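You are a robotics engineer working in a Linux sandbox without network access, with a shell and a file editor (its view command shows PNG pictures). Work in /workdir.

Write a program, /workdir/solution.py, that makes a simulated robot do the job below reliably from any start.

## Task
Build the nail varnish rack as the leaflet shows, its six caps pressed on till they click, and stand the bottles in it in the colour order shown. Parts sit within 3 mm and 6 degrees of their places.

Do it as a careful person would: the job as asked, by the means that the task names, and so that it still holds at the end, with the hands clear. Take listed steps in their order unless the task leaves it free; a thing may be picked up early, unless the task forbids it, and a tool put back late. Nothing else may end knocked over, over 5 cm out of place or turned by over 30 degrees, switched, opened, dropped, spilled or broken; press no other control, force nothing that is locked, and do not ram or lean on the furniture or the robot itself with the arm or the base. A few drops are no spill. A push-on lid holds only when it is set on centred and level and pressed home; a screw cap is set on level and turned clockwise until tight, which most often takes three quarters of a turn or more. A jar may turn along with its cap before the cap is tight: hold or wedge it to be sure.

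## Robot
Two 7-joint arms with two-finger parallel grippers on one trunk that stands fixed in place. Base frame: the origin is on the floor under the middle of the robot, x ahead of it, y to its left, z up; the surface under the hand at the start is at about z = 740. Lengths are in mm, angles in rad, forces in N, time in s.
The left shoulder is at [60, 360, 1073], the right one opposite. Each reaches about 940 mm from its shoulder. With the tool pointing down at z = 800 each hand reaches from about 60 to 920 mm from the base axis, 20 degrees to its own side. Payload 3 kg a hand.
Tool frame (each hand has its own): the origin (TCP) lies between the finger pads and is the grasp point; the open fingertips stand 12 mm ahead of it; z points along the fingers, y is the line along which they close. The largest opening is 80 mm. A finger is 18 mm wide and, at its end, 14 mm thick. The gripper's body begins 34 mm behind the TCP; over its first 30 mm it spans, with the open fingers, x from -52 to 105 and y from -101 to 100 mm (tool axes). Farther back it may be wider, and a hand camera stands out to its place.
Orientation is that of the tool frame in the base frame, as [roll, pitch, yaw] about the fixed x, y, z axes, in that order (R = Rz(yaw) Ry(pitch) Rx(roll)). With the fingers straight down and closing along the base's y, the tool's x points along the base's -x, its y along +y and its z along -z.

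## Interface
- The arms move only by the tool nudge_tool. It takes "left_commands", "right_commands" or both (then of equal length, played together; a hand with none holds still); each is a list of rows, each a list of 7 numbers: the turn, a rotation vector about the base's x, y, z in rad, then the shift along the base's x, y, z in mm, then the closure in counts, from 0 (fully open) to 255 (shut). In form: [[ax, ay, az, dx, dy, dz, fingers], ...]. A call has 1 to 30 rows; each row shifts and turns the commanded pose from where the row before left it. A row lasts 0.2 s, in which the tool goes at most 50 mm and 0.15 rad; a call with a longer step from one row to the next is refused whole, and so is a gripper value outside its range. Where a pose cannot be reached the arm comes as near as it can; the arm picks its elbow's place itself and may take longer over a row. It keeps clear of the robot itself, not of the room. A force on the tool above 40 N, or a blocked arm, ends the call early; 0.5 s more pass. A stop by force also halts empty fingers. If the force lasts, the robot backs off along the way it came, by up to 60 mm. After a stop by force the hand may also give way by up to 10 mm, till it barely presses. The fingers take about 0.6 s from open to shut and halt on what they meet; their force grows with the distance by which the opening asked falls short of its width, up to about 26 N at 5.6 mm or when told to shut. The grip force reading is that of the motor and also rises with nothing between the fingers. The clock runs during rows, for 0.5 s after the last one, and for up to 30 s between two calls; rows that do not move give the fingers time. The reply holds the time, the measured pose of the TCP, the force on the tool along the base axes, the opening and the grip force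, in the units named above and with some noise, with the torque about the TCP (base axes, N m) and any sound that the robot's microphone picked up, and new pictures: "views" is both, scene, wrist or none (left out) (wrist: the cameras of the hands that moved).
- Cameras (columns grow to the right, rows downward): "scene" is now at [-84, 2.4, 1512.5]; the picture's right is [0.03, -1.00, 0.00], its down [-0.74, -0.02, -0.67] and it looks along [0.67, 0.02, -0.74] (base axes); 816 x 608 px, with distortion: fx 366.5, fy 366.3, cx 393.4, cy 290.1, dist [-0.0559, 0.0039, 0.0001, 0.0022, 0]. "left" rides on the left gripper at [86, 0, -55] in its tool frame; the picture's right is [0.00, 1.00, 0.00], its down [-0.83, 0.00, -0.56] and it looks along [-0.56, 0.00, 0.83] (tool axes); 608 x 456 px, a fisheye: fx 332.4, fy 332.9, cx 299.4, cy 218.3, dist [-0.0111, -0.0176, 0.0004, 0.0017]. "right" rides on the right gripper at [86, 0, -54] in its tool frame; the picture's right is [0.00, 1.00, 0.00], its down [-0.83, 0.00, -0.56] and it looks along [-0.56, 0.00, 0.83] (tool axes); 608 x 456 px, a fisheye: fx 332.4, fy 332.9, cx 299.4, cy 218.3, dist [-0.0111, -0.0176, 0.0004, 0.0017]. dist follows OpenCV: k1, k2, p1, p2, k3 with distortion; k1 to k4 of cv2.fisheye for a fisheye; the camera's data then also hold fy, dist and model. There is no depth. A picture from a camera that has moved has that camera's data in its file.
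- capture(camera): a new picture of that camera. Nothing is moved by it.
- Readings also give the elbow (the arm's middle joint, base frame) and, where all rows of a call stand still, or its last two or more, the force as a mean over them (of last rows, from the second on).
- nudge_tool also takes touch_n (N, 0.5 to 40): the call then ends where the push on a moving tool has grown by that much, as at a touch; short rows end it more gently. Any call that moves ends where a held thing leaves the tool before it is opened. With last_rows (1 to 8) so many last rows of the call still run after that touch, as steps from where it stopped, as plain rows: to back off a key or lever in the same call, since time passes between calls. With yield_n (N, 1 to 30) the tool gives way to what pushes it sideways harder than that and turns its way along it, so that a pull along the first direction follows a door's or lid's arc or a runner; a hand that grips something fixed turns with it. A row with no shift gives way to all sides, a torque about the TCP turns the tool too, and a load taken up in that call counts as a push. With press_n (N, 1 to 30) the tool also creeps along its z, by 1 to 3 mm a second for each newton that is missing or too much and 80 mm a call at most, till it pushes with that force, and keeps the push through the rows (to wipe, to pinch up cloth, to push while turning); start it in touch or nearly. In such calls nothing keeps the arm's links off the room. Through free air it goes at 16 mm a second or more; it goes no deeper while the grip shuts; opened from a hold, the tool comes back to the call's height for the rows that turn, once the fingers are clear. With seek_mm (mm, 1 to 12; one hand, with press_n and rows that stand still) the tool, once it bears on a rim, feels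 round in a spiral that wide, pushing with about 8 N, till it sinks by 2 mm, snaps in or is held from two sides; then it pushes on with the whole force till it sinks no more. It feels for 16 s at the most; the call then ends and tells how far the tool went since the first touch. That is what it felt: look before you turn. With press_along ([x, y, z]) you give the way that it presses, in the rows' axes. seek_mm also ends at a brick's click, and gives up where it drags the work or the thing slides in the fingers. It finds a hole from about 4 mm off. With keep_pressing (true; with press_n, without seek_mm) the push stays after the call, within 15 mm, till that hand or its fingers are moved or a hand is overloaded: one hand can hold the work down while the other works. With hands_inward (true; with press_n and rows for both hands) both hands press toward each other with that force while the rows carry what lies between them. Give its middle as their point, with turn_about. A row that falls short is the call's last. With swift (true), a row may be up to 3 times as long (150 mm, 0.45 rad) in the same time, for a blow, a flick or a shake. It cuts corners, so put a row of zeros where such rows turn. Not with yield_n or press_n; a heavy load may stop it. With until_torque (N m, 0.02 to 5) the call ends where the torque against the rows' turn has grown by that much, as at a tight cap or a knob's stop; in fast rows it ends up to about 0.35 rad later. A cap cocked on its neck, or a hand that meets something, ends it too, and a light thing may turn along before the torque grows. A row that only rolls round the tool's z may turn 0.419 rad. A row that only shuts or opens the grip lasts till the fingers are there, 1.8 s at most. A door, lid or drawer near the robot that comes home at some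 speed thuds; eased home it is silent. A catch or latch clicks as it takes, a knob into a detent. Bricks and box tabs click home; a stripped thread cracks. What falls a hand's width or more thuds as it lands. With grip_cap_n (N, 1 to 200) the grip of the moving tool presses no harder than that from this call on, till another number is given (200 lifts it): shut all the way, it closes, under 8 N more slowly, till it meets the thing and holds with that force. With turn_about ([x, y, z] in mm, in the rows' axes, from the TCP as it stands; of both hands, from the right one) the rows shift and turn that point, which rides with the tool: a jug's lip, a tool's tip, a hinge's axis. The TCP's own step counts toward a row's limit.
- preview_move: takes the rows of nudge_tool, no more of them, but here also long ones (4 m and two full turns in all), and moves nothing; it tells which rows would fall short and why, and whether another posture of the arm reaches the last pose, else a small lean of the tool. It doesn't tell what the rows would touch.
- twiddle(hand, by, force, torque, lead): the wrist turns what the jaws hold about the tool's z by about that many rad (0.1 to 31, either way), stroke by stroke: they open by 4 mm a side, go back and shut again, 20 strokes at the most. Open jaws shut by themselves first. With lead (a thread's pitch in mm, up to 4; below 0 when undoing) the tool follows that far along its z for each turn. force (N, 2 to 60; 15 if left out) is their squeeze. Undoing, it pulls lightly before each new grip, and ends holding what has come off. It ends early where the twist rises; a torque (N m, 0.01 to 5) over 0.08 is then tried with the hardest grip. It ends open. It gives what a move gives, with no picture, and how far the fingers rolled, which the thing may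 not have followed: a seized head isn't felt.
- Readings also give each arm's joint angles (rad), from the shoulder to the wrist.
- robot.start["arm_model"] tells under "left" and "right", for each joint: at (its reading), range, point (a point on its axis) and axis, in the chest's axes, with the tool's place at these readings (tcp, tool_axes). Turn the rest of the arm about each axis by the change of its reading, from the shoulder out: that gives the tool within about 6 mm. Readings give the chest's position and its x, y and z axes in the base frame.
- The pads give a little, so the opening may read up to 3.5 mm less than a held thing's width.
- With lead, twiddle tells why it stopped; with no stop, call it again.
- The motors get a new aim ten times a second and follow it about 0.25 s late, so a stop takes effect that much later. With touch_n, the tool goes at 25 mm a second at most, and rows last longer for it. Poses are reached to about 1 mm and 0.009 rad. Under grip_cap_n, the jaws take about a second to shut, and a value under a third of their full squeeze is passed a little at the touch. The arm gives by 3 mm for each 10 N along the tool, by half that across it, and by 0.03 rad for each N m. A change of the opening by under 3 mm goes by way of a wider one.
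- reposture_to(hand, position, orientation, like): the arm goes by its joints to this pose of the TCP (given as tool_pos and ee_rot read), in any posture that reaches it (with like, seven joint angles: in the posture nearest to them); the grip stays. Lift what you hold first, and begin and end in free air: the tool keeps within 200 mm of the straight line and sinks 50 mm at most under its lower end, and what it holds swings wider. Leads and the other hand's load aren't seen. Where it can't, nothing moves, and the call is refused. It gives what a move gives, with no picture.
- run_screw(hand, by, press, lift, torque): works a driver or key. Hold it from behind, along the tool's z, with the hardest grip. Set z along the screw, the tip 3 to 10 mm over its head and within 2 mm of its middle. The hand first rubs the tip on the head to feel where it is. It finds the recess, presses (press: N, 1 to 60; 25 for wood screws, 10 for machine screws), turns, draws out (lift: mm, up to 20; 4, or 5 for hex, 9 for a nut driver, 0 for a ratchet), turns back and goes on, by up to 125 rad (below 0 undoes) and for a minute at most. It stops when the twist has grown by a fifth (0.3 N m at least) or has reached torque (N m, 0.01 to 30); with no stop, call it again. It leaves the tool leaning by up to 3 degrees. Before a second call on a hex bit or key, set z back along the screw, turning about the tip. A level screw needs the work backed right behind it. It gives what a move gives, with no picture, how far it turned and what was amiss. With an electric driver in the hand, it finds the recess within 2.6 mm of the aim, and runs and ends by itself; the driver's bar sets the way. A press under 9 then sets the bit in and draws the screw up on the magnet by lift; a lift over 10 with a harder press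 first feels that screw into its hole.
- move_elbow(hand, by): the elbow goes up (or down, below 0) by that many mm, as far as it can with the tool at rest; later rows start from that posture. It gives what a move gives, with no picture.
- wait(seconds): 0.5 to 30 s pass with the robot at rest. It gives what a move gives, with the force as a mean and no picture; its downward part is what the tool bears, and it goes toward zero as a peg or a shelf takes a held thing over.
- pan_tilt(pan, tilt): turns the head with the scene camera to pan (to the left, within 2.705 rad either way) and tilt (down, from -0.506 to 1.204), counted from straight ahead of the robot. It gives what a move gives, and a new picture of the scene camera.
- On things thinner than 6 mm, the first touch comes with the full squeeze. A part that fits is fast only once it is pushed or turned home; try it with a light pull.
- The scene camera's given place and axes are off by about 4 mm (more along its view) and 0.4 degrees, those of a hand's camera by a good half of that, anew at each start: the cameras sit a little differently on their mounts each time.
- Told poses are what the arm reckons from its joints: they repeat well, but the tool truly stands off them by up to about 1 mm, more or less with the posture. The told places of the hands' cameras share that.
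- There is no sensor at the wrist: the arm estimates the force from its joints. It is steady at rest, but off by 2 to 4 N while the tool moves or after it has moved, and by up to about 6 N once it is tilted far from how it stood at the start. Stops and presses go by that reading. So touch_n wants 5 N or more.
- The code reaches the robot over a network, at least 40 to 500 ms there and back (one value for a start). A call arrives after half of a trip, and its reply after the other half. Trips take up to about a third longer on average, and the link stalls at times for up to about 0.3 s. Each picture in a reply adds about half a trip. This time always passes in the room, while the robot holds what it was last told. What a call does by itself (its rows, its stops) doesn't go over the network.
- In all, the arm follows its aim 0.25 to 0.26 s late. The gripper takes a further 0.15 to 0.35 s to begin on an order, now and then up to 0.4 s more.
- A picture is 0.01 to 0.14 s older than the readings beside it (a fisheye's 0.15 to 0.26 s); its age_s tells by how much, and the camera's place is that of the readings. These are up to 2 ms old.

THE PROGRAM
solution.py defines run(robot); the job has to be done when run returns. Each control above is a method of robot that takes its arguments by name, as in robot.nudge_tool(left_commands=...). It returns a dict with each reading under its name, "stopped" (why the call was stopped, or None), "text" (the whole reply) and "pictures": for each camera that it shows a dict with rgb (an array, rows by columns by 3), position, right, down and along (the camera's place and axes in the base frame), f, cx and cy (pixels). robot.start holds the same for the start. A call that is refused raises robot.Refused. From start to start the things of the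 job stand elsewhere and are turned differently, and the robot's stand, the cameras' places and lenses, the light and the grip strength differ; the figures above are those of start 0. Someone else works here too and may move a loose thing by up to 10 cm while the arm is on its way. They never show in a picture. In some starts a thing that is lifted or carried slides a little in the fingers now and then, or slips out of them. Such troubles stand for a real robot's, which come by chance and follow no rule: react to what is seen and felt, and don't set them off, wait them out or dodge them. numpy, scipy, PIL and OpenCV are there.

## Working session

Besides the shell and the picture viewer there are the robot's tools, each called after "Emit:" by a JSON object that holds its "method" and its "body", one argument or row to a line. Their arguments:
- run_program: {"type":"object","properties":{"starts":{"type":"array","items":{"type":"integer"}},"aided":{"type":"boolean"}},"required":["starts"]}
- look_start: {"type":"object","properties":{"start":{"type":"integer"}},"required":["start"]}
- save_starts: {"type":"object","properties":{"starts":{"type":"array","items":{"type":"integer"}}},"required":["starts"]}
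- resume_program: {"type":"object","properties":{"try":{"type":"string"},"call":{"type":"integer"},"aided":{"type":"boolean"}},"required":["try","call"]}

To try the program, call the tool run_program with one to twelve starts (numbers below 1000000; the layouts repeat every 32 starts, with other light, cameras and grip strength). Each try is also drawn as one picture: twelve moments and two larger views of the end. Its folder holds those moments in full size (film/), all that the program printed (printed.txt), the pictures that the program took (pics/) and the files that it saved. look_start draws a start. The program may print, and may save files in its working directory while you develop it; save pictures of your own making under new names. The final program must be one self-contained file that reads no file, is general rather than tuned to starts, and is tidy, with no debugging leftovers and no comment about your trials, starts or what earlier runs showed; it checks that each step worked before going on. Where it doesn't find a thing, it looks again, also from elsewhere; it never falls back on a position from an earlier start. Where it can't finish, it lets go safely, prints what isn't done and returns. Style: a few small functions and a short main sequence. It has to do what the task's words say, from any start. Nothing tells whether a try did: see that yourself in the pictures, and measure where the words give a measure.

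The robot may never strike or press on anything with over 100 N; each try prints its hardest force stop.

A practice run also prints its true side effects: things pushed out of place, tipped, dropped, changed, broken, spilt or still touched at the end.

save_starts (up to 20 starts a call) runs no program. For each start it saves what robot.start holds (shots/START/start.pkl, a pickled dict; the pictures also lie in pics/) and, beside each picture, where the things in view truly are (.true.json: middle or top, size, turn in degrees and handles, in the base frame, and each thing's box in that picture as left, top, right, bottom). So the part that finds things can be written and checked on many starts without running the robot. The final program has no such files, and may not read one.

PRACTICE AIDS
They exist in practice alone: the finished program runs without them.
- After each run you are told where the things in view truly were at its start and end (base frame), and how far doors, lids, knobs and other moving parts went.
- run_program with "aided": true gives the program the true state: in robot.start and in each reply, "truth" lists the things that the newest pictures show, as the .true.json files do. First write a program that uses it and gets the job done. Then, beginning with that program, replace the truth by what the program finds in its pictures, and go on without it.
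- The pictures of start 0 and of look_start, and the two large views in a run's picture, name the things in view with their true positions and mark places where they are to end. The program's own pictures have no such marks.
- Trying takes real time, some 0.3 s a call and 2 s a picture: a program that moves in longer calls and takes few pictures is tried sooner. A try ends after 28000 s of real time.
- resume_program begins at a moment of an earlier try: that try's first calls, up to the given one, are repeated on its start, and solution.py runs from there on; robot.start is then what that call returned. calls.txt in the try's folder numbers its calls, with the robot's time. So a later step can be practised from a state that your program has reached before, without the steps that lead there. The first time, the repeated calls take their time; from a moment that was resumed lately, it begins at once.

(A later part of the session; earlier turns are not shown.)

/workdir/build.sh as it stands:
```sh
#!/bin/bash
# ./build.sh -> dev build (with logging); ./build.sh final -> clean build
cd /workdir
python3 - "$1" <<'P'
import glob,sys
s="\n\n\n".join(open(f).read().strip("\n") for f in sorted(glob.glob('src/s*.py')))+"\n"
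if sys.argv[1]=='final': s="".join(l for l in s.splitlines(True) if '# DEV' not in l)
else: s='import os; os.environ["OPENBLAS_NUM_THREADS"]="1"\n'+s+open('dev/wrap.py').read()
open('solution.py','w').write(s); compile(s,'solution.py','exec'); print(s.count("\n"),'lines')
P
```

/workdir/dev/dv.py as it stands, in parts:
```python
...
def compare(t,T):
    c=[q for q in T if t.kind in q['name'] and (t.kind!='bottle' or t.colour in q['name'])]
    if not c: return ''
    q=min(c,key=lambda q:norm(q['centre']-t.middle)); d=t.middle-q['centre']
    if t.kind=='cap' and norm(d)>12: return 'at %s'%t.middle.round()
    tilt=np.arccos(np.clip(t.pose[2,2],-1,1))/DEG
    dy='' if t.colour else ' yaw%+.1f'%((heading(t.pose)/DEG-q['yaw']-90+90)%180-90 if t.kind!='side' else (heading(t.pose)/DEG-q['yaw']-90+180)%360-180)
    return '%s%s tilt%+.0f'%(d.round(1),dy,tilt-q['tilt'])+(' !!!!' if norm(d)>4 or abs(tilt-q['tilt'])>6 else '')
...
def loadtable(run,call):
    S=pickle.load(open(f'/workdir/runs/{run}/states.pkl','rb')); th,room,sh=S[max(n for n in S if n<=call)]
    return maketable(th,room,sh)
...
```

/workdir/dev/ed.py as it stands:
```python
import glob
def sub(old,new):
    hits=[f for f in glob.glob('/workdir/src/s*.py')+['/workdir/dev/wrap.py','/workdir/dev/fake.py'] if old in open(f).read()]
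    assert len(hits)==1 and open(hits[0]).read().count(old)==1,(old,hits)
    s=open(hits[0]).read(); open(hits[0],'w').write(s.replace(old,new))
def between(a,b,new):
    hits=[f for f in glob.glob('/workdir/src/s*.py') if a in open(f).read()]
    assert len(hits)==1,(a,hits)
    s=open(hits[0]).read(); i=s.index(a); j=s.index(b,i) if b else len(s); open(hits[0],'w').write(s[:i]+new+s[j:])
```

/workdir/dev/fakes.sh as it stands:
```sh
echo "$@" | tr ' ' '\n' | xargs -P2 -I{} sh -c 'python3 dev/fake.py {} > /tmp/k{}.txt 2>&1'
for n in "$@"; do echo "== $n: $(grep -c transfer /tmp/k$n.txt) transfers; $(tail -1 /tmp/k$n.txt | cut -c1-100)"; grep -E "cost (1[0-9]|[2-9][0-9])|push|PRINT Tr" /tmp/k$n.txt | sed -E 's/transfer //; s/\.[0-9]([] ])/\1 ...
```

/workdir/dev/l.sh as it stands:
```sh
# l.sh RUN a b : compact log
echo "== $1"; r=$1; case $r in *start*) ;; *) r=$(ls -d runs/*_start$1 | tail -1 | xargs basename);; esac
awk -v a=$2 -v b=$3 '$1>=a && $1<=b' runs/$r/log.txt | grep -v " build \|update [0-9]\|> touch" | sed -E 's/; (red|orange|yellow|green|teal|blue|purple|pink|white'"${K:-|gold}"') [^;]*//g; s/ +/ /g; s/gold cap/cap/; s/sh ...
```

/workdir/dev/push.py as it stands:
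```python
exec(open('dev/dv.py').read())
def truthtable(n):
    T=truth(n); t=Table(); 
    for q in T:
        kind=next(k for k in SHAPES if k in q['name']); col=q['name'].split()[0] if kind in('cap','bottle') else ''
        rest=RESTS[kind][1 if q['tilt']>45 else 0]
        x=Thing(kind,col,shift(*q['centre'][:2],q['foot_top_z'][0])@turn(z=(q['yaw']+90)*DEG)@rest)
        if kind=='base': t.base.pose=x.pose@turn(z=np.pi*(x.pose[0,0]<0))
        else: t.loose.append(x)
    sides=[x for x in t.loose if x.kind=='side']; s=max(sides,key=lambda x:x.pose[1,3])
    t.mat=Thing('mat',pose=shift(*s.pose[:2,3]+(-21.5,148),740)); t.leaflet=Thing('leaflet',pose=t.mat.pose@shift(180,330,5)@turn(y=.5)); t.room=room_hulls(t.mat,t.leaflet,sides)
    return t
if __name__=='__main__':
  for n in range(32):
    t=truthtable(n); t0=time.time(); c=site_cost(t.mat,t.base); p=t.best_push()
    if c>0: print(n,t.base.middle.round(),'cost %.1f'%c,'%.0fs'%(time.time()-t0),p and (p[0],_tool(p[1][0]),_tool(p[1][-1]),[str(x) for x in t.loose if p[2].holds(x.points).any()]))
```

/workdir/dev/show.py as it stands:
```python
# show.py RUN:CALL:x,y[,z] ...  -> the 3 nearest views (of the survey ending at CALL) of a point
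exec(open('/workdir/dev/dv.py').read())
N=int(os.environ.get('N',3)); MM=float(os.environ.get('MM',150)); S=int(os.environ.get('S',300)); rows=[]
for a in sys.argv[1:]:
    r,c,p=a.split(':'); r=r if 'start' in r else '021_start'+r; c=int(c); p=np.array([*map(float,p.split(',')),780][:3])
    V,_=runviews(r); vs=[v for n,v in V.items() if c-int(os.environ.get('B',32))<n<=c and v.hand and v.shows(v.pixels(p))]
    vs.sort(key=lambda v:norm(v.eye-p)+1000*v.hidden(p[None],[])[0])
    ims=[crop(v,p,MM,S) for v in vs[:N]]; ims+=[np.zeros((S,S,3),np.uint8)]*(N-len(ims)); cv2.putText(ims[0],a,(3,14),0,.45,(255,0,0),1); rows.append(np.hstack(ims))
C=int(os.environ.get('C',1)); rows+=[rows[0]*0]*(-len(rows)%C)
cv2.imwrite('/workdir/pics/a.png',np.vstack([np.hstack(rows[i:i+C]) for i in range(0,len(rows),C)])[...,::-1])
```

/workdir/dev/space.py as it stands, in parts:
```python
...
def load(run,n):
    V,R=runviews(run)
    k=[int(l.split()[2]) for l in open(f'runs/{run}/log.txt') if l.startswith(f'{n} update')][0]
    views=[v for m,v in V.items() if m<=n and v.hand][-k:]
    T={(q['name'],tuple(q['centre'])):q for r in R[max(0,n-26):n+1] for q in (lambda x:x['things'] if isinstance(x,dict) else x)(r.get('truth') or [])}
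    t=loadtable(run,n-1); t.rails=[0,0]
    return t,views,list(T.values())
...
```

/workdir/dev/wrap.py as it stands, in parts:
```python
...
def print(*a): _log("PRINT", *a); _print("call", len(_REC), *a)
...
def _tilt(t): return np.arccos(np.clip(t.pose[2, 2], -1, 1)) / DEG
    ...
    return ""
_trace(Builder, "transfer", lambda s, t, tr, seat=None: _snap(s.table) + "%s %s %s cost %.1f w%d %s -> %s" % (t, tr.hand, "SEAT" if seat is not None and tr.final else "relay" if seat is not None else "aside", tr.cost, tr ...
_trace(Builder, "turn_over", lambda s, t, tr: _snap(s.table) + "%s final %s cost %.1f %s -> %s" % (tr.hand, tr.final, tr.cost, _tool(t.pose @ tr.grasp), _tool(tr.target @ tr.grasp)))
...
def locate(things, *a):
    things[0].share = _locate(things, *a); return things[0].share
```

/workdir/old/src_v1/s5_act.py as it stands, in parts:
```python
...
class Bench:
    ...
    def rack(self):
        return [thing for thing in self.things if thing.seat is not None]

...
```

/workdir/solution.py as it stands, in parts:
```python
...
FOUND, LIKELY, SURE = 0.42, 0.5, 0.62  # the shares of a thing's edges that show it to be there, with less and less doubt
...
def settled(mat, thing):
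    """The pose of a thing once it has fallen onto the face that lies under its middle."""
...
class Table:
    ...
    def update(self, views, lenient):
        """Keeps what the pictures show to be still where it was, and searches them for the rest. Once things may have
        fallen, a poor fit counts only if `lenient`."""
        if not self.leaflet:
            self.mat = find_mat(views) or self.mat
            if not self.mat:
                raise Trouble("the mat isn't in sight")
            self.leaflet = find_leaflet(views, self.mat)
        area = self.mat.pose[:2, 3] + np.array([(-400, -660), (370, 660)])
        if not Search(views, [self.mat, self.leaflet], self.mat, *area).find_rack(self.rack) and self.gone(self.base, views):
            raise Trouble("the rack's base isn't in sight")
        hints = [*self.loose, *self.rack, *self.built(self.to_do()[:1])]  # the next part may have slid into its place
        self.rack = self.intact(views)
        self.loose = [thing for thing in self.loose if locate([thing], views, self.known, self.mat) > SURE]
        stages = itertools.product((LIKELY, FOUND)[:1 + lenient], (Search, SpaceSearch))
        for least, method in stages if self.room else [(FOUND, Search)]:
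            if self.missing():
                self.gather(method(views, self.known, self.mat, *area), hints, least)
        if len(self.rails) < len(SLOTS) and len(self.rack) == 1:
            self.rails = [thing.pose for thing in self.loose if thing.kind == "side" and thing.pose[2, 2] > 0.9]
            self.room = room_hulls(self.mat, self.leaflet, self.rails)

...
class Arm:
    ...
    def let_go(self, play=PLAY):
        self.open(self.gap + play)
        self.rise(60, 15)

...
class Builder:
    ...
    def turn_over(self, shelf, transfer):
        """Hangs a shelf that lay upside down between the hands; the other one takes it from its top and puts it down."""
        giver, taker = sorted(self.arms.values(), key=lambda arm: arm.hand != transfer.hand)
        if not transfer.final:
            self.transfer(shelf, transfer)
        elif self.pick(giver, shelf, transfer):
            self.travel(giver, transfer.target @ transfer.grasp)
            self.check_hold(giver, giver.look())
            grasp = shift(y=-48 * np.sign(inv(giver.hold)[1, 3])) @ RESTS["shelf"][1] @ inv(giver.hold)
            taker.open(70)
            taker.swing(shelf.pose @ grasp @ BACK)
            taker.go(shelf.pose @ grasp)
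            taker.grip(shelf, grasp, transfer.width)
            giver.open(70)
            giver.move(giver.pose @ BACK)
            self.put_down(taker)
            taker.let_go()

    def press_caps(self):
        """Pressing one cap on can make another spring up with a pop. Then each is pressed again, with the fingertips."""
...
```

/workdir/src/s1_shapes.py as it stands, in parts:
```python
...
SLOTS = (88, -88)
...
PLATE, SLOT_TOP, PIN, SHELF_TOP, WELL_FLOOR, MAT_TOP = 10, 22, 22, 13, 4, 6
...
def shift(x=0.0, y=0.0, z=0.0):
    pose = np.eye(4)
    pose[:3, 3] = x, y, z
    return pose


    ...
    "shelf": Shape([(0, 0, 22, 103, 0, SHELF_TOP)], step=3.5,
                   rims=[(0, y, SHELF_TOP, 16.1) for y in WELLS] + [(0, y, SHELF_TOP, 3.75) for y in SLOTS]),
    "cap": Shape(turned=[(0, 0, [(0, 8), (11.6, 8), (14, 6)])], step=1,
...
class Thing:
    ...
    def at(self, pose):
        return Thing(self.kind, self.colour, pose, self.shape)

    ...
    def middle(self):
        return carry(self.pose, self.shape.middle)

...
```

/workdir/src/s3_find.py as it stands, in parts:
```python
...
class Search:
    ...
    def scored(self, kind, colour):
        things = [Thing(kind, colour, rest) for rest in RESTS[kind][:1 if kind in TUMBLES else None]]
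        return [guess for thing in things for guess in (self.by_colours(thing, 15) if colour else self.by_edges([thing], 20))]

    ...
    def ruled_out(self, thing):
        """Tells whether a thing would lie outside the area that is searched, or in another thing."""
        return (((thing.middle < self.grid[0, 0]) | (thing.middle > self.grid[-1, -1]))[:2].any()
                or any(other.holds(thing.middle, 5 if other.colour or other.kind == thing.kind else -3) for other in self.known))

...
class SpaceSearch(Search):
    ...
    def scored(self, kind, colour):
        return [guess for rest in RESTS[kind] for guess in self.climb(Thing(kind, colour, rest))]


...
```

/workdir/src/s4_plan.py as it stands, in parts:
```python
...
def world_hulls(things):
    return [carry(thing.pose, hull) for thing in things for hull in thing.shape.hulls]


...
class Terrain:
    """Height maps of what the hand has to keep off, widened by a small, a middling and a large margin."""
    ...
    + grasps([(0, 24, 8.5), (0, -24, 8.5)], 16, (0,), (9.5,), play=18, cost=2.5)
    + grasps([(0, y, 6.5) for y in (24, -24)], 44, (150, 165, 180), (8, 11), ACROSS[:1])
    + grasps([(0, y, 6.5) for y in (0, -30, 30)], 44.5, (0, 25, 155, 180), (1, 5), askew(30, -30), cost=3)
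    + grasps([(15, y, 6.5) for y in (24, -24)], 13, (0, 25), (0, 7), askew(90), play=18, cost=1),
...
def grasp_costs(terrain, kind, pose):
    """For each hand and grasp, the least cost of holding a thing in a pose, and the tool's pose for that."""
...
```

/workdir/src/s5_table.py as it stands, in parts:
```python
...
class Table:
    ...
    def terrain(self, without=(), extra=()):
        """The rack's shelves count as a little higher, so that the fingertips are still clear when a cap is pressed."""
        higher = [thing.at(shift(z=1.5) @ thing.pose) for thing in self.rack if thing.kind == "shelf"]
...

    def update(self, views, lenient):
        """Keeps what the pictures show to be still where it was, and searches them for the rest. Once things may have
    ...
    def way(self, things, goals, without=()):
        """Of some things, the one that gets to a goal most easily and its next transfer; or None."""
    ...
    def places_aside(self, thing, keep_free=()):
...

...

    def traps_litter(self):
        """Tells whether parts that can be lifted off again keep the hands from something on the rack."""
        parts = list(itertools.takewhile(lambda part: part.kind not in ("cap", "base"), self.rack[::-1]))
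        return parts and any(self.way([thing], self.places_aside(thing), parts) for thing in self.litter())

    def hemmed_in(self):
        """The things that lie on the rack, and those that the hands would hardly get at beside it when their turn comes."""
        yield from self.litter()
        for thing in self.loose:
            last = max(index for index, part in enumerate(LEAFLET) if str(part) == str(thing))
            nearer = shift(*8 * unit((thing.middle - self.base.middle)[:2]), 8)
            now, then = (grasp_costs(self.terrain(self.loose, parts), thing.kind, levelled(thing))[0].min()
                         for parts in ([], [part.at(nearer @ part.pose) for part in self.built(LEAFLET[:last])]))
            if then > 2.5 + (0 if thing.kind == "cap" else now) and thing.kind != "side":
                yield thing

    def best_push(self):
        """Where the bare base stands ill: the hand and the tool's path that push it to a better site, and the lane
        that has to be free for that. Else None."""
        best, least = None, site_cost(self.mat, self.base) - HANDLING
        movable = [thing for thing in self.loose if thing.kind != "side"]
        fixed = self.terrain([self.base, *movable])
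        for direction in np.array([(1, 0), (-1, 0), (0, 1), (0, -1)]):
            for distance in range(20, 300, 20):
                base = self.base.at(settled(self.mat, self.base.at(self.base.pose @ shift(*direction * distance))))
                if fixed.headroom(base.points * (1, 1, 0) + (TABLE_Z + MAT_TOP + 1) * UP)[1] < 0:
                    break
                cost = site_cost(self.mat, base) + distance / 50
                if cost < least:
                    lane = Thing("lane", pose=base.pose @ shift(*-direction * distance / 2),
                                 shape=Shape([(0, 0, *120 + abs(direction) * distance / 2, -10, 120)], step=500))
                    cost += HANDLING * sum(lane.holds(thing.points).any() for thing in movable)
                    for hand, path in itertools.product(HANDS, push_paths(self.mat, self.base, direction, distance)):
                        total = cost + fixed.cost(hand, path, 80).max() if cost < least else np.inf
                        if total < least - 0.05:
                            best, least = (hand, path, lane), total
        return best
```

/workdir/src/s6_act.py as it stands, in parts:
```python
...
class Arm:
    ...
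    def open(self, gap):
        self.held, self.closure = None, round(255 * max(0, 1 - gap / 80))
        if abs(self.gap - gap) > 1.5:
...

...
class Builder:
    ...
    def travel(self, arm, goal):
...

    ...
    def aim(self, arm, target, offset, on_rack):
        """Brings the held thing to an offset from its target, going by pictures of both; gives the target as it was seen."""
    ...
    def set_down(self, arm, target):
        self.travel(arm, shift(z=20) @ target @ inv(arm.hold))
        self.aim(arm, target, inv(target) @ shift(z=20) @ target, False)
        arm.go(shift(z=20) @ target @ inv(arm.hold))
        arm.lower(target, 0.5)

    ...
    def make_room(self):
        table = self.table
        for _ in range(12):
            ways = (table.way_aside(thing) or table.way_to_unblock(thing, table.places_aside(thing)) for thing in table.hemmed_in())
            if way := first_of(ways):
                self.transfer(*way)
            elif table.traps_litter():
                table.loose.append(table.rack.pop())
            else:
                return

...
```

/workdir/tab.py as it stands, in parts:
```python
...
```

```bash
cd /workdir; for s in 244 251 255; do W=170 bash dev/l.sh $s 146 640 | grep "update\|examine shelf\|: \|==" | sed -E 's/base [^;]*; //' | awk 'NR<=22'; done; N=4 S=260 MM=130 B=80 python3 dev/show.py 024_start244:340:583,-70,758 024_start251:316:797,55,757
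```

```text
== 244
146 : TEST drop shelf.
176 update rack 3 missing [('shelf', '')]: shelf 639,186,752 0.84; shelf 721,186,752 0.84
220 update rack 3 missing [('shelf', '')]: shelf 639,186,752 0.72; shelf 721,186,753 0.71
226 examine shelf 1 0.71 @[638 186 746] T0 ERR [0.4 1.1 0.5] T0 yaw +0.1
226 examine shelf 1 0.79 @[638 185 745] T0 ERR [0.4 0.7 0.4] T0 yaw +0.1
250 examine shelf 1 0.68 @[720 186 746] T0 ERR [0.1 1.5 1.1] T0 yaw -0.0
250 examine shelf 1 0.75 @[720 186 746] T0 ERR [0.1 1.1 0.9] T0 yaw +0.0
268 : no shelf is in sight.
297 update rack 5 missing [('shelf', '')]: base 690,-75,756 0.67
340 update rack 5 missing [('shelf', '')]: base 689,-75,756 0.67
340 : no shelf is in sight.
366 update rack 5 missing [('shelf', '')]: base 690,-75,757 0.67
409 update rack 5 missing [('shelf', '')]: base 690,-75,757 0.67
409 : no shelf is in sight.
435 update rack 5 missing [('shelf', '')]: base 690,-75,756 0.67
478 update rack 5 missing []: shelf 584,-70,758 T166 0.46
483 examine shelf 1 0.44 @[581 -70 764] T166 ERR [0.5 -0.5 0.0] T170 yaw +0.5
483 examine shelf 1 0.50 @[582 -71 763] T168 ERR [0.8 -1.2 -0.9] T170 yaw +0.6
483 examine shelf 1 0.50 @[582 -71 763] T168 ERR [1.0 -1.1 -1.0] T170 yaw +0.5
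483 : there is no way to the shelf.
512 update rack 5 missing [('shelf', '')]: base 690,-75,757 0.67
== 251
163 examine shelf 1 0.86 @[565 311 746] T0 ERR [-0.2 -0.2 0.5] T0 yaw +0.2
163 examine shelf 1 0.83 @[565 311 745] T0 ERR [-0.3 -0.1 0.4] T0 yaw +0.1
187 examine shelf 1 0.61 @[719 284 746] T0 ERR [-0.1 -0.2 0.8] T0 yaw -0.0
187 examine shelf 1 0.61 @[719 284 746] T1 ERR [-0.1 -0.3 0.8] T0 yaw -0.0
187 examine shelf 1 0.76 @[719 284 746] T1 ERR [-0.3 -0.2 0.6] T0 yaw -0.1
196 : TEST drop shelf.
226 update rack 5 missing []: shelf 799,55,753 T173 0.50
235 examine shelf 1 0.40 @[799 54 759] T174 ERR [2.1 -0.2 -4.5] T169 yaw -1.0
235 examine shelf 1 0.57 @[798 54 762] T169 ERR [0.5 -0.7 -1.1] T169 yaw -0.3
235 examine shelf 1 0.58 @[798 54 762] T169 ERR [0.4 -0.9 -1.1] T169 yaw -0.2
235 : there is no way to the shelf.
263 update rack 5 missing []: shelf 798,55,756 T169 0.59
307 update rack 5 missing []: shelf 798,55,756 T169 0.49
316 examine shelf 1 0.48 @[798 54 762] T169 ERR [0.1 -0.1 -0.7] T169 yaw -0.6
316 examine shelf 1 0.48 @[798 54 762] T169 ERR [0.1 -0.1 -0.7] T169 yaw -0.6
316 examine shelf 1 0.58 @[798 54 762] T169 ERR [0.2 -0.2 -0.7] T169 yaw -0.6
316 : there is no way to the shelf.
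344 update rack 5 missing []: shelf 798,54,756 T169 0.59
387 update rack 5 missing []: shelf 798,55,755 T174 0.55
395 examine shelf 1 0.52 @[798 55 760] T173 ERR [0.4 -0.0 -2.6] T169 yaw -0.9
395 examine shelf 1 0.52 @[798 55 760] T173 ERR [0.4 -0.0 -2.6] T169 yaw -0.9
== 255
147 : TEST drop shelf.
177 update rack 3 missing [('shelf', ''), ('cap', 'gold'), ('cap', 'gold')]: shelf 720,185,752 0.78; shelf 507,252,751 T6 0.71
220 update rack 3 missing [('cap', 'gold')]: shelf 720,185,752 0.77; shelf 507,252,751 T5 0.79; shelf 557,27,760 T159 0.50
226 examine shelf 1 0.70 @[719 185 745] T0 ERR [-0.2 -0.0 0.4] T0 yaw +0.1
226 examine shelf 1 0.78 @[719 184 745] T0 ERR [-0.2 -0.1 0.4] T0 yaw +0.1
248 examine shelf 1 0.76 @[507 251 744] T6 ERR [0.1 -0.5 0.3] T6 yaw +0.5
248 examine shelf 1 0.77 @[507 251 744] T6 ERR [0.2 -0.5 0.3] T6 yaw +0.5
270 examine shelf 1 0.54 @[554 26 765] T160 ERR [-0.4 -0.7 -0.3] T160 yaw +0.5
270 examine shelf 1 0.49 @[554 26 765] T160 ERR [-0.3 -0.6 -0.4] T160 yaw +0.4
270 examine shelf 1 0.53 @[554 26 765] T160 ERR [-0.3 -0.5 -0.4] T160 yaw +0.4
270 : there is no way to the shelf.
297 update rack 5 missing [('cap', 'gold')]: shelf 557,28,759 T158 0.51
340 update rack 5 missing [('cap', 'gold')]: shelf 556,28,759 T159 0.53
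346 examine shelf 1 0.53 @[554 27 766] T160 ERR [-0.6 -0.4 -0.1] T160 yaw +0.4
346 examine shelf 1 0.53 @[554 27 766] T160 ERR [-0.6 -0.4 -0.1] T160 yaw +0.4
346 examine shelf 1 0.57 @[554 27 765] T160 ERR [-0.4 -0.4 -0.2] T160 yaw +0.5
346 : there is no way to the shelf.
373 update rack 5 missing [('cap', 'gold'), ('cap', 'gold')]: shelf 556,28,760 T153 0.51
416 update rack 5 missing [('cap', 'gold')]: shelf 557,28,760 T159 0.52
422 examine shelf 1 0.53 @[554 26 765] T160 ERR [-0.0 -0.7 -0.2] T160 yaw +0.5
422 examine shelf 1 0.53 @[554 26 765] T160 ERR [-0.0 -0.7 -0.3] T160 yaw +0.5
```

View /workdir/pics/a.png

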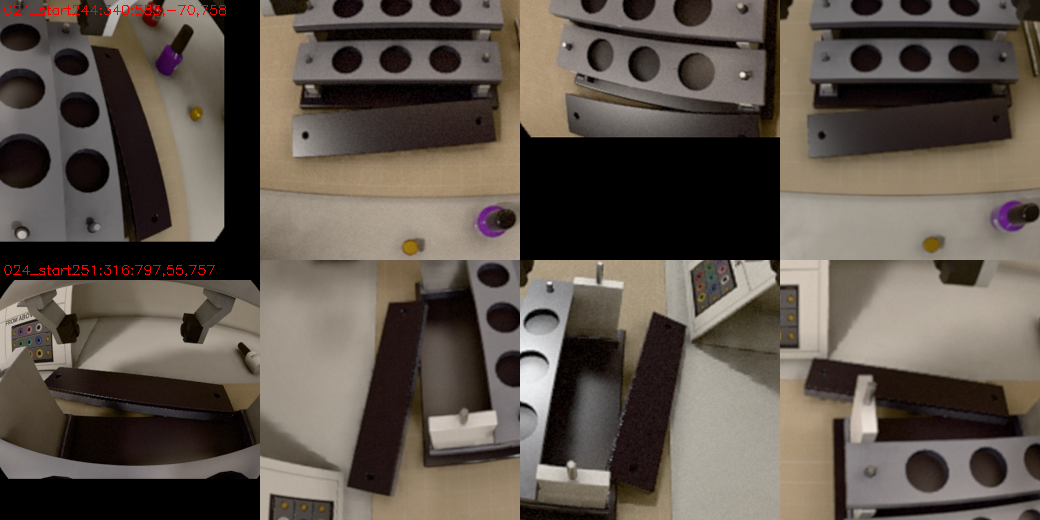

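```bash
cd /workdir; cat > dev/space3.py <<'E'
__name__='x'; exec(open('dev/space.py').read())
run,n=sys.argv[1],int(sys.argv[2]); p=np.array([*map(float,sys.argv[3].split(','))])
t,views,T=load(run,n); area=t.mat.pose[:2,3]+np.array([(-400,-660),(370,660)]); t.loose=[x for x in t.loose if norm(x.middle-p)>20]
for M in (Search,SpaceSearch):
    S=M(views,t.known,t.mat,*area); t0=time.time(); G=sorted(S.scored('shelf',''),key=lambda g:-g[0]); print(M.__name__,'%.0fs'%(time.time()-t0))
    for i,(sc,pose) in enumerate(G):
        x=Thing('shelf','',pose)
        if norm(x.middle-p)<30:
            m=x.middle; a=_tilt(x); r=S.ruled_out(x); sh=locate([x],views,t.known,t.mat); print(i,'%.2f'%sc,m.round(),'T%.0f'%a,r,'-> %.2f'%sh,x.middle.round(),'T%.0f'%_tilt(x),compare(x,T))
E
python3 dev/space3.py 024_start244 340 583,-70,758 > /tmp/o0 & python3 dev/space3.py 024_start244 297 583,-70,758; wait; cat /tmp/o0
```

```text
Search 3s
6 0.26 [580. -71. 752.] T0 False -> 0.39 [585. -70. 757.] T7 [ 1.6 -0.1 -1.3] yaw+0.2 tilt-163 !!!!
13 0.21 [583. -86. 752.] T0 False -> 0.18 [587. -83. 753.] T0 [  4.  -13.   -5.4] yaw-0.0 tilt-170 !!!!
15 0.21 [580. -56. 752.] T0 False -> 0.16 [585. -58. 753.] T0 [ 1.6 12.1 -5.3] yaw-0.3 tilt-170 !!!!
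SpaceSearch 16s
0 0.48 [582. -70. 759.] T174 False -> 0.50 [585. -70. 757.] T173 [ 1.7 -0.  -1.4] yaw+0.2 tilt+3
2 0.47 [583. -68. 758.] T172 False -> 0.42 [584. -70. 758.] T8 [ 1.1 -0.1 -0.5] yaw+0.2 tilt-162 !!!!
Search 3s
0 0.30 [583. -71. 752.] T0 False -> 0.17 [586. -69. 753.] T0 [ 2.6  0.6 -5.2] yaw-0.3 tilt-170 !!!!
8 0.25 [583. -86. 752.] T0 False -> 0.13 [586. -84. 753.] T0 [  3.5 -14.1  -5.3] yaw-0.7 tilt-170 !!!!
9 0.24 [580. -56. 752.] T0 False -> 0.11 [585. -59. 753.] T0 [ 1.7 11.4 -5.3] yaw-0.4 tilt-170 !!!!
SpaceSearch 28s
0 0.56 [583. -70. 761.] T179 False -> 0.40 [584. -70. 757.] T166 [ 1.2 -0.5 -1. ] yaw-0.2 tilt-4
1 0.56 [583. -70. 761.] T179 False -> 0.40 [584. -70. 757.] T166 [ 1.2 -0.5 -1. ] yaw-0.2 tilt-4
3 0.44 [583. -70. 760.] T1 False -> 0.40 [584. -70. 757.] T167 [ 1.2 -0.5 -0.9] yaw-0.2 tilt-3
5 0.43 [583. -70. 761.] T3 False -> 0.40 [584. -70. 757.] T166 [ 1.2 -0.5 -1. ] yaw-0.2 tilt-4
14 0.31 [580. -42. 762.] T4 False -> 0.11 [580. -45. 760.] T4 [-3.  25.2  1.9] yaw-0.1 tilt-166 !!!!
```

```bash
cd /workdir; python3 - <<'E'
exec(open('dev/ed.py').read())
sub('''        self.travel(arm, shift(z=20) @ target @ inv(arm.hold))
        self.aim(arm, target, inv(target) @ shift(z=20) @ target, False)
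''','''        """Sets the held thing on the table. Of a shelf held by its edge the camera sees too little to aim by."""
        self.travel(arm, shift(z=20) @ target @ inv(arm.hold))
        if arm.width != SHELF_TOP:
            self.aim(arm, target, inv(target) @ shift(z=20) @ target, False)
''')
between('    def traps_litter','    def hemmed_in','')
sub('''    def best_push(self):''','''    def traps_something(self):
        """Tells whether parts that can be lifted off again keep the hands from something on or beside the rack."""
        parts = list(itertools.takewhile(lambda part: part.kind not in ("cap", "base"), self.rack[::-1]))
        return parts and any(self.way([thing], self.places_aside(thing), parts) for thing in self.hemmed_in())

    def best_push(self):''')
sub('table.traps_litter()','table.traps_something()')
sub('for y in (24, -24)], 44, (150, 165, 180)','for y in (24, -24, 52, -52)], 44, (150, 165, 180)')
sub('[(0, y, SHELF_TOP, 3.75) for y in SLOTS])','[(0, y, z, 3.75) for y in SLOTS for z in (0, SHELF_TOP)])')
E
python3 dev/space3.py 024_start244 340 583,-70,758 > /tmp/o0 & python3 dev/space3.py 024_start244 297 583,-70,758 | tail -2; wait; tail -5 /tmp/o0 | head -2
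cat > /tmp/e.py <<'E'
_f2=Builder.fit_part; Builder.fit_part=lambda b,p: _f2(b,p) if p.kind!='cap' else 1/0
E
(EDIT="$(cat /tmp/e.py)" timeout 400 python3 dev/fake.py 024_start244 512 > /tmp/o0 2>&1 &  EDIT="$(cat /tmp/e.py)" timeout 400 python3 dev/fake.py 024_start251 263 > /tmp/o1 2>&1; wait); cat /tmp/o0 /tmp/o1 | sed -E 's/transfer //; s/\.[0-9]([] ])/\1/g'| cut -c1-140 | head -40
```

```text
0 0.48 [582. -71. 759.] T176 False -> 0.38 [583. -70. 758.] T4 [ 0.   0.1 -0.1] yaw-0.8 tilt-166 !!!!
3 0.47 [582. -71. 758.] T175 False -> 0.40 [583. -70. 759.] T5 [-0.4  0.1  0.8] yaw-0.6 tilt-165 !!!!
2 0.44 [554. -72. 766.] T105 False -> 0.20 [552. -72. 769.] T105 [-31.   -2.5  10.5] yaw-0.4 tilt-65 !!!!
3 0.44 [583. -70. 760.] T1 False -> 0.40 [584. -70. 757.] T167 [ 1.2 -0.4 -0.9] yaw-0.1 tilt-3
Trouble: there is no way to fit the shelf.
Trouble: there is no way to fit the shelf.
Trouble: there is no way to fit the shelf.
Trouble: there is no way to fit the shelf.
Trouble: there is no way to fit the shelf.
Trouble: there is no way to fit the shelf.
Not fitted: shelf, gold cap, gold cap, gold cap, gold cap, gold cap, gold cap, red bottle, orange bottle, yellow bottle, green bottle, teal 
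real 97 cpu 93
0 hover [584 -71 817]
5   hover right [584 -71 829] tilt 0 yaw 30
7 hover [584 -71 817]
9   hover right [584 -71 829] tilt 0 yaw 30
11 hover [584 -71 817]
13   hover right [584 -71 829] tilt 0 yaw 30
15 hover [584 -71 817]
17   hover right [584 -71 829] tilt 0 yaw 30
19 hover [584 -71 817]
21   hover right [584 -71 829] tilt 0 yaw 30
23 hover [584 -71 817]
25   hover right [584 -71 829] tilt 0 yaw 30 48.000000000000014
Trouble: there is no way to fit the shelf.
Trouble: there is no way to fit the shelf.
Trouble: there is no way to fit the shelf.
Trouble: there is no way to fit the shelf.
Trouble: there is no way to fit the shelf.
Trouble: there is no way to fit the shelf.
Not fitted: shelf, gold cap, gold cap, gold cap, gold cap, gold cap, gold cap, red bottle, orange bottle, yellow bottle, green bottle, teal 
real 81 cpu 78
0 hover [797 54 815]
5   hover left [795 54 827] tilt 9 yaw -0
7 hover [797 54 815]
9   hover left [795 54 828] tilt 9 yaw -0
11 hover [797 54 815]
13   hover left [795 54 828] tilt 9 yaw -0
15 hover [797 54 815]
17   hover left [795 54 828] tilt 9 yaw -0
19 hover [797 54 815]
21   hover left [795 54 828] tilt 9 yaw -0
23 hover [797 54 815]
25   hover left [795 54 828] tilt 9 yaw -0 50.60000000000001
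```

```bash
cd /workdir; python3 - <<'E'
exec(open('dev/ed.py').read())
sub('[(0, y, z, 3.75) for y in SLOTS for z in (0, SHELF_TOP)])','[(0, y, SHELF_TOP, 3.75) for y in SLOTS])')
sub('if then > 2.5 + (0','if then >= 2.5 + (0')
E
(EDIT="$(cat /tmp/e.py)" timeout 400 python3 dev/fake.py 024_start244 512 > /tmp/o0 2>&1 &  EDIT="$(cat /tmp/e.py)" timeout 400 python3 dev/fake.py 024_start251 263 > /tmp/o1 2>&1; wait); cat /tmp/o0 /tmp/o1 | grep -v hover | uniq | sed -E 's/transfer //; s/\.[0-9]([] ])/\1/g'| cut -c1-140 | head -40
```

```text
Trouble: there is no way to fit the shelf.
Not fitted: shelf, gold cap, gold cap, gold cap, gold cap, gold cap, gold cap, red bottle, orange bottle, yellow bottle, green bottle, teal 
real 108 cpu 104
Trouble: there is no way to fit the shelf.
Not fitted: shelf, gold cap, gold cap, gold cap, gold cap, gold cap, gold cap, red bottle, orange bottle, yellow bottle, green bottle, teal 
real 86 cpu 83
```

```bash
cd /workdir; cat > /tmp/d.py <<'E'
exec(open('dev/dv.py').read())
for run,n in (('024_start244',512),('024_start251',263)):
    t=loadtable(run,n); s=[x for x in t.loose if x.kind=='shelf'][0]; print(run,s.middle,s.pose[2,:3],[str(x) for x in t.hemmed_in()])
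    for wo in ([s],[s,*t.rack[1:]],[*t.loose,*t.rack[1:]],[*t.loose,*t.rack]):
        c,tools=grasp_costs(t.terrain(wo),'shelf',s.pose); print(len(wo),c.min(),np.isfinite(c).sum())
E
python3 /tmp/d.py
```

```text
024_start244 [583.95 -71.08 757.01] [-0.21  0.   -0.98] ['shelf', 'shelf']
1 inf 0
5 inf 0
20 inf 0
21 inf 0
024_start251 [797.39  54.06 755.9 ] [-0.18  0.03 -0.98] ['shelf', 'shelf']
1 inf 0
5 inf 0
20 inf 0
21 inf 0
```

```bash
cd /workdir; python3 - <<'E'
exec(open('dev/ed.py').read())
sub('(150, 165, 180), (8, 11)','(150, 165, 180), (8, 11, 13)')
sub('(0, 25, 155, 180), (1, 5)','(0, 25, 155, 180), (2, 5, 9)')
E
python3 /tmp/d.py; (EDIT="$(cat /tmp/e.py)" timeout 500 python3 dev/fake.py 024_start244 512 > /tmp/o0 2>&1 &  EDIT="$(cat /tmp/e.py)" timeout 500 python3 dev/fake.py 024_start251 263 > /tmp/o1 2>&1; wait); cat /tmp/o0 /tmp/o1 | grep -v hover | uniq | sed -E 's/transfer //; s/\.[0-9]([] ])/\1/g'| cut -c1-140 | head -40
```

```text
024_start244 [583.95 -71.08 757.01] [-0.21  0.   -0.98] ['shelf', 'shelf']
1 inf 0
5 inf 0
20 inf 0
21 inf 0
024_start251 [797.39  54.06 755.9 ] [-0.18  0.03 -0.98] ['shelf', 'shelf']
1 inf 0
5 inf 0
20 inf 0
21 inf 0
Trouble: there is no way to fit the shelf.
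Not fitted: shelf, gold cap, gold cap, gold cap, gold cap, gold cap, gold cap, red bottle, orange bottle, yellow bottle, green bottle, teal 
real 116 cpu 109
Trouble: there is no way to fit the shelf.
Not fitted: shelf, gold cap, gold cap, gold cap, gold cap, gold cap, gold cap, red bottle, orange bottle, yellow bottle, green bottle, teal 
real 94 cpu 89
```

```bash
cd /workdir; python3 - <<'E'
exec(open('dev/ed.py').read())
between('        higher = [thing.at(shift(z=1.5)','    def update(','''        things = [thing for thing in (*self.rack, *self.loose, *extra) if thing not in without]
        higher = [thing.at(shift(z=1.5) @ thing.pose) for thing in things if thing.kind == "shelf" and thing in self.rack]
        return Terrain(self.room + world_hulls(things + higher))

''')
E
python3 /tmp/d.py; (EDIT="$(cat /tmp/e.py)" timeout 500 python3 dev/fake.py 024_start244 512 > /tmp/o0 2>&1 &  EDIT="$(cat /tmp/e.py)" timeout 500 python3 dev/fake.py 024_start251 263 > /tmp/o1 2>&1; wait); cat /tmp/o0 /tmp/o1 | grep -v hover | uniq | sed -E 's/transfer //; s/\.[0-9]([] ])/\1/g'| cut -c1-140 | head -40
```

```text
024_start244 [583.95 -71.08 757.01] [-0.21  0.   -0.98] ['shelf', 'shelf']
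1 inf 0
5 1.238767874705812 27
20 1.238767874705812 35
21 1.238767874705812 35
024_start251 [797.39  54.06 755.9 ] [-0.18  0.03 -0.98] ['shelf', 'shelf']
1 inf 0
5 4.363832233933939 1
20 4.363832233933939 1
21 4.363832233933939 1
Trouble: there is no way to fit the shelf.
Not fitted: shelf, gold cap, gold cap, gold cap, gold cap, gold cap, gold cap, red bottle, orange bottle, yellow bottle, green bottle, teal 
real 192 cpu 182
0 shelf left aside cost 3 w44 [689 -75 823] tilt -0 yaw -90 -> [448 380 754] tilt 0 yaw -0
18 shelf left aside cost 3 w44 [643 -74 795] tilt -0 yaw -90 -> [418 90 754] tilt 0 yaw -45
34 shelf left aside cost 4 w44 [579 -47 767] tilt -0 yaw -84 -> [664 160 763] tilt 0 yaw -0
82 turn_over left final True cost 10 [669 160 762] tilt -30 yaw 0 -> [620 3 1011] tilt 60 yaw -90
Trouble: there is no way to fit the shelf.
Not fitted: shelf, gold cap, gold cap, gold cap, gold cap, gold cap, gold cap, red bottle, orange bottle, yellow bottle, green bottle, teal 
real 197 cpu 188
0 shelf right aside cost 3 w44 [688 24 824] tilt 0 yaw 90 -> [438 20 754] tilt 0 yaw 45
16 shelf right aside cost 3 w44 [642 24 796] tilt 0 yaw 90 -> [618 -300 760] tilt 0 yaw -0
31 side left aside cost 3 w10 [721 -63 835] tilt -0 yaw -0 -> [391 106 820] tilt 0 yaw -45
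50 shelf right aside cost 11 w44 [788 -3 768] tilt 28 yaw 73 -> [458 231 757] tilt 30 yaw 90
137 turn_over left final True cost 10 [458 308 756] tilt -30 yaw -90 -> [620 3 1011] tilt 60 yaw -90
```

```bash
cd /workdir; python3 - <<'E'
exec(open('dev/ed.py').read())
sub('''            taker.let_go()
''','''            taker.let_go()
            shelf.pose = settled(self.table.mat, shelf)
''')
sub('''        stages = itertools.product((LIKELY, FOUND)[:1 + lenient], (Search, SpaceSearch))
        for least, method in stages if self.room else [(FOUND, Search)]:
''','''        stages = [(Search, LIKELY), (SpaceSearch, LIKELY)] + [(Search, FOUND), (SpaceSearch, 0.36)] * lenient
        for method, least in stages if self.room else [(Search, FOUND)]:
''')
E
(EDIT="$(cat /tmp/e.py)" timeout 500 python3 dev/fake.py 024_start244 512 > /tmp/o0 2>&1 &  EDIT="$(cat /tmp/e.py)" timeout 500 python3 dev/fake.py 024_start242 425 > /tmp/o1 2>&1; wait); cat /tmp/o0 /tmp/o1 | grep -v hover | uniq | sed -E 's/transfer //; s/\.[0-9]([] ])/\1/g'| cut -c1-140 | head -20
./build.sh final; cat > dev/lint.py <<'E'
import ast,re,collections
s=open('/workdir/solution.py').read(); t=ast.parse(s); W=collections.Counter(re.findall(r'\w+',s))
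for n in ast.walk(t):
    if isinstance(n,(ast.FunctionDef,ast.ClassDef)) and W[n.name]<2 and not n.name.startswith('__'): print('unused def',n.name)
    if isinstance(n,ast.Name) and isinstance(n.ctx,ast.Store) and W[n.id]<2: print('unused name',n.id)
    if isinstance(n,(ast.Import,ast.ImportFrom)):
        for a in n.names:
            if W[a.asname or a.name]<2: print('unused import',a.name)
    if isinstance(n,ast.FunctionDef):
        L={x.id for x in ast.walk(n) if isinstance(x,ast.Name) and isinstance(x.ctx,ast.Load)}
        for v in {x.id for x in ast.walk(n) if isinstance(x,ast.Name) and isinstance(x.ctx,ast.Store)}|{a.arg for a in n.args.args}:
            if v not in L and v not in('_','self'): print('unused local',n.name,v)
print('longest lines',sorted(map(len,s.split('\n')))[-5:],'over 120:',sum(len(l)>120 for l in s.split('\n')))
print('longest functions',sorted(((n.end_lineno-n.lineno+1,n.name) for n in ast.walk(t) if isinstance(n,ast.FunctionDef)))[-6:])
print([l for l in s.split('\n') if re.search(r'print\(|open\("|pickle|truth|DEV|TODO',l)])
E
python3 dev/lint.py
```

```text
TEST END
real 90 cpu 90
0 shelf left aside cost 3 w44 [689 -75 823] tilt -0 yaw -90 -> [448 380 754] tilt 0 yaw -0
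18 shelf left aside cost 3 w44 [643 -74 795] tilt -0 yaw -90 -> [418 90 754] tilt 0 yaw -45
34 shelf left aside cost 4 w44 [579 -47 767] tilt -0 yaw -84 -> [664 160 763] tilt 0 yaw -0
82 turn_over left final True cost 10 [669 160 762] tilt -30 yaw 0 -> [620 3 1011] tilt 60 yaw -90 251.59999999999857
TEST END
real 14 cpu 15
0 shelf left relay cost 11 w13 [427 98 776] tilt -0 yaw -30 -> [662 163 782] tilt 0 yaw -0 58.2000000000001
1685 lines
longest lines [142, 142, 142, 145, 145] over 120: 70
longest functions [(21, 'best_push'), (21, 'update'), (22, 'fit'), (22, 'fit_part'), (24, 'climb'), (27, 'posture')]
['            print(f"Trouble: {trouble}.")', '    print("Not fitted: " + ", ".join(map(str, left)) if left else "The rack is built and filled.")']
```

```bash
cd /workdir; rm -rf old/src_v7a; cp -r src old/src_v7; cp solution.py old/solution_v7_clean.py; ls -d runs/*_start27[2-9] runs/*_start28[0-3] 2>/dev/null
```

```text
(no output)
```

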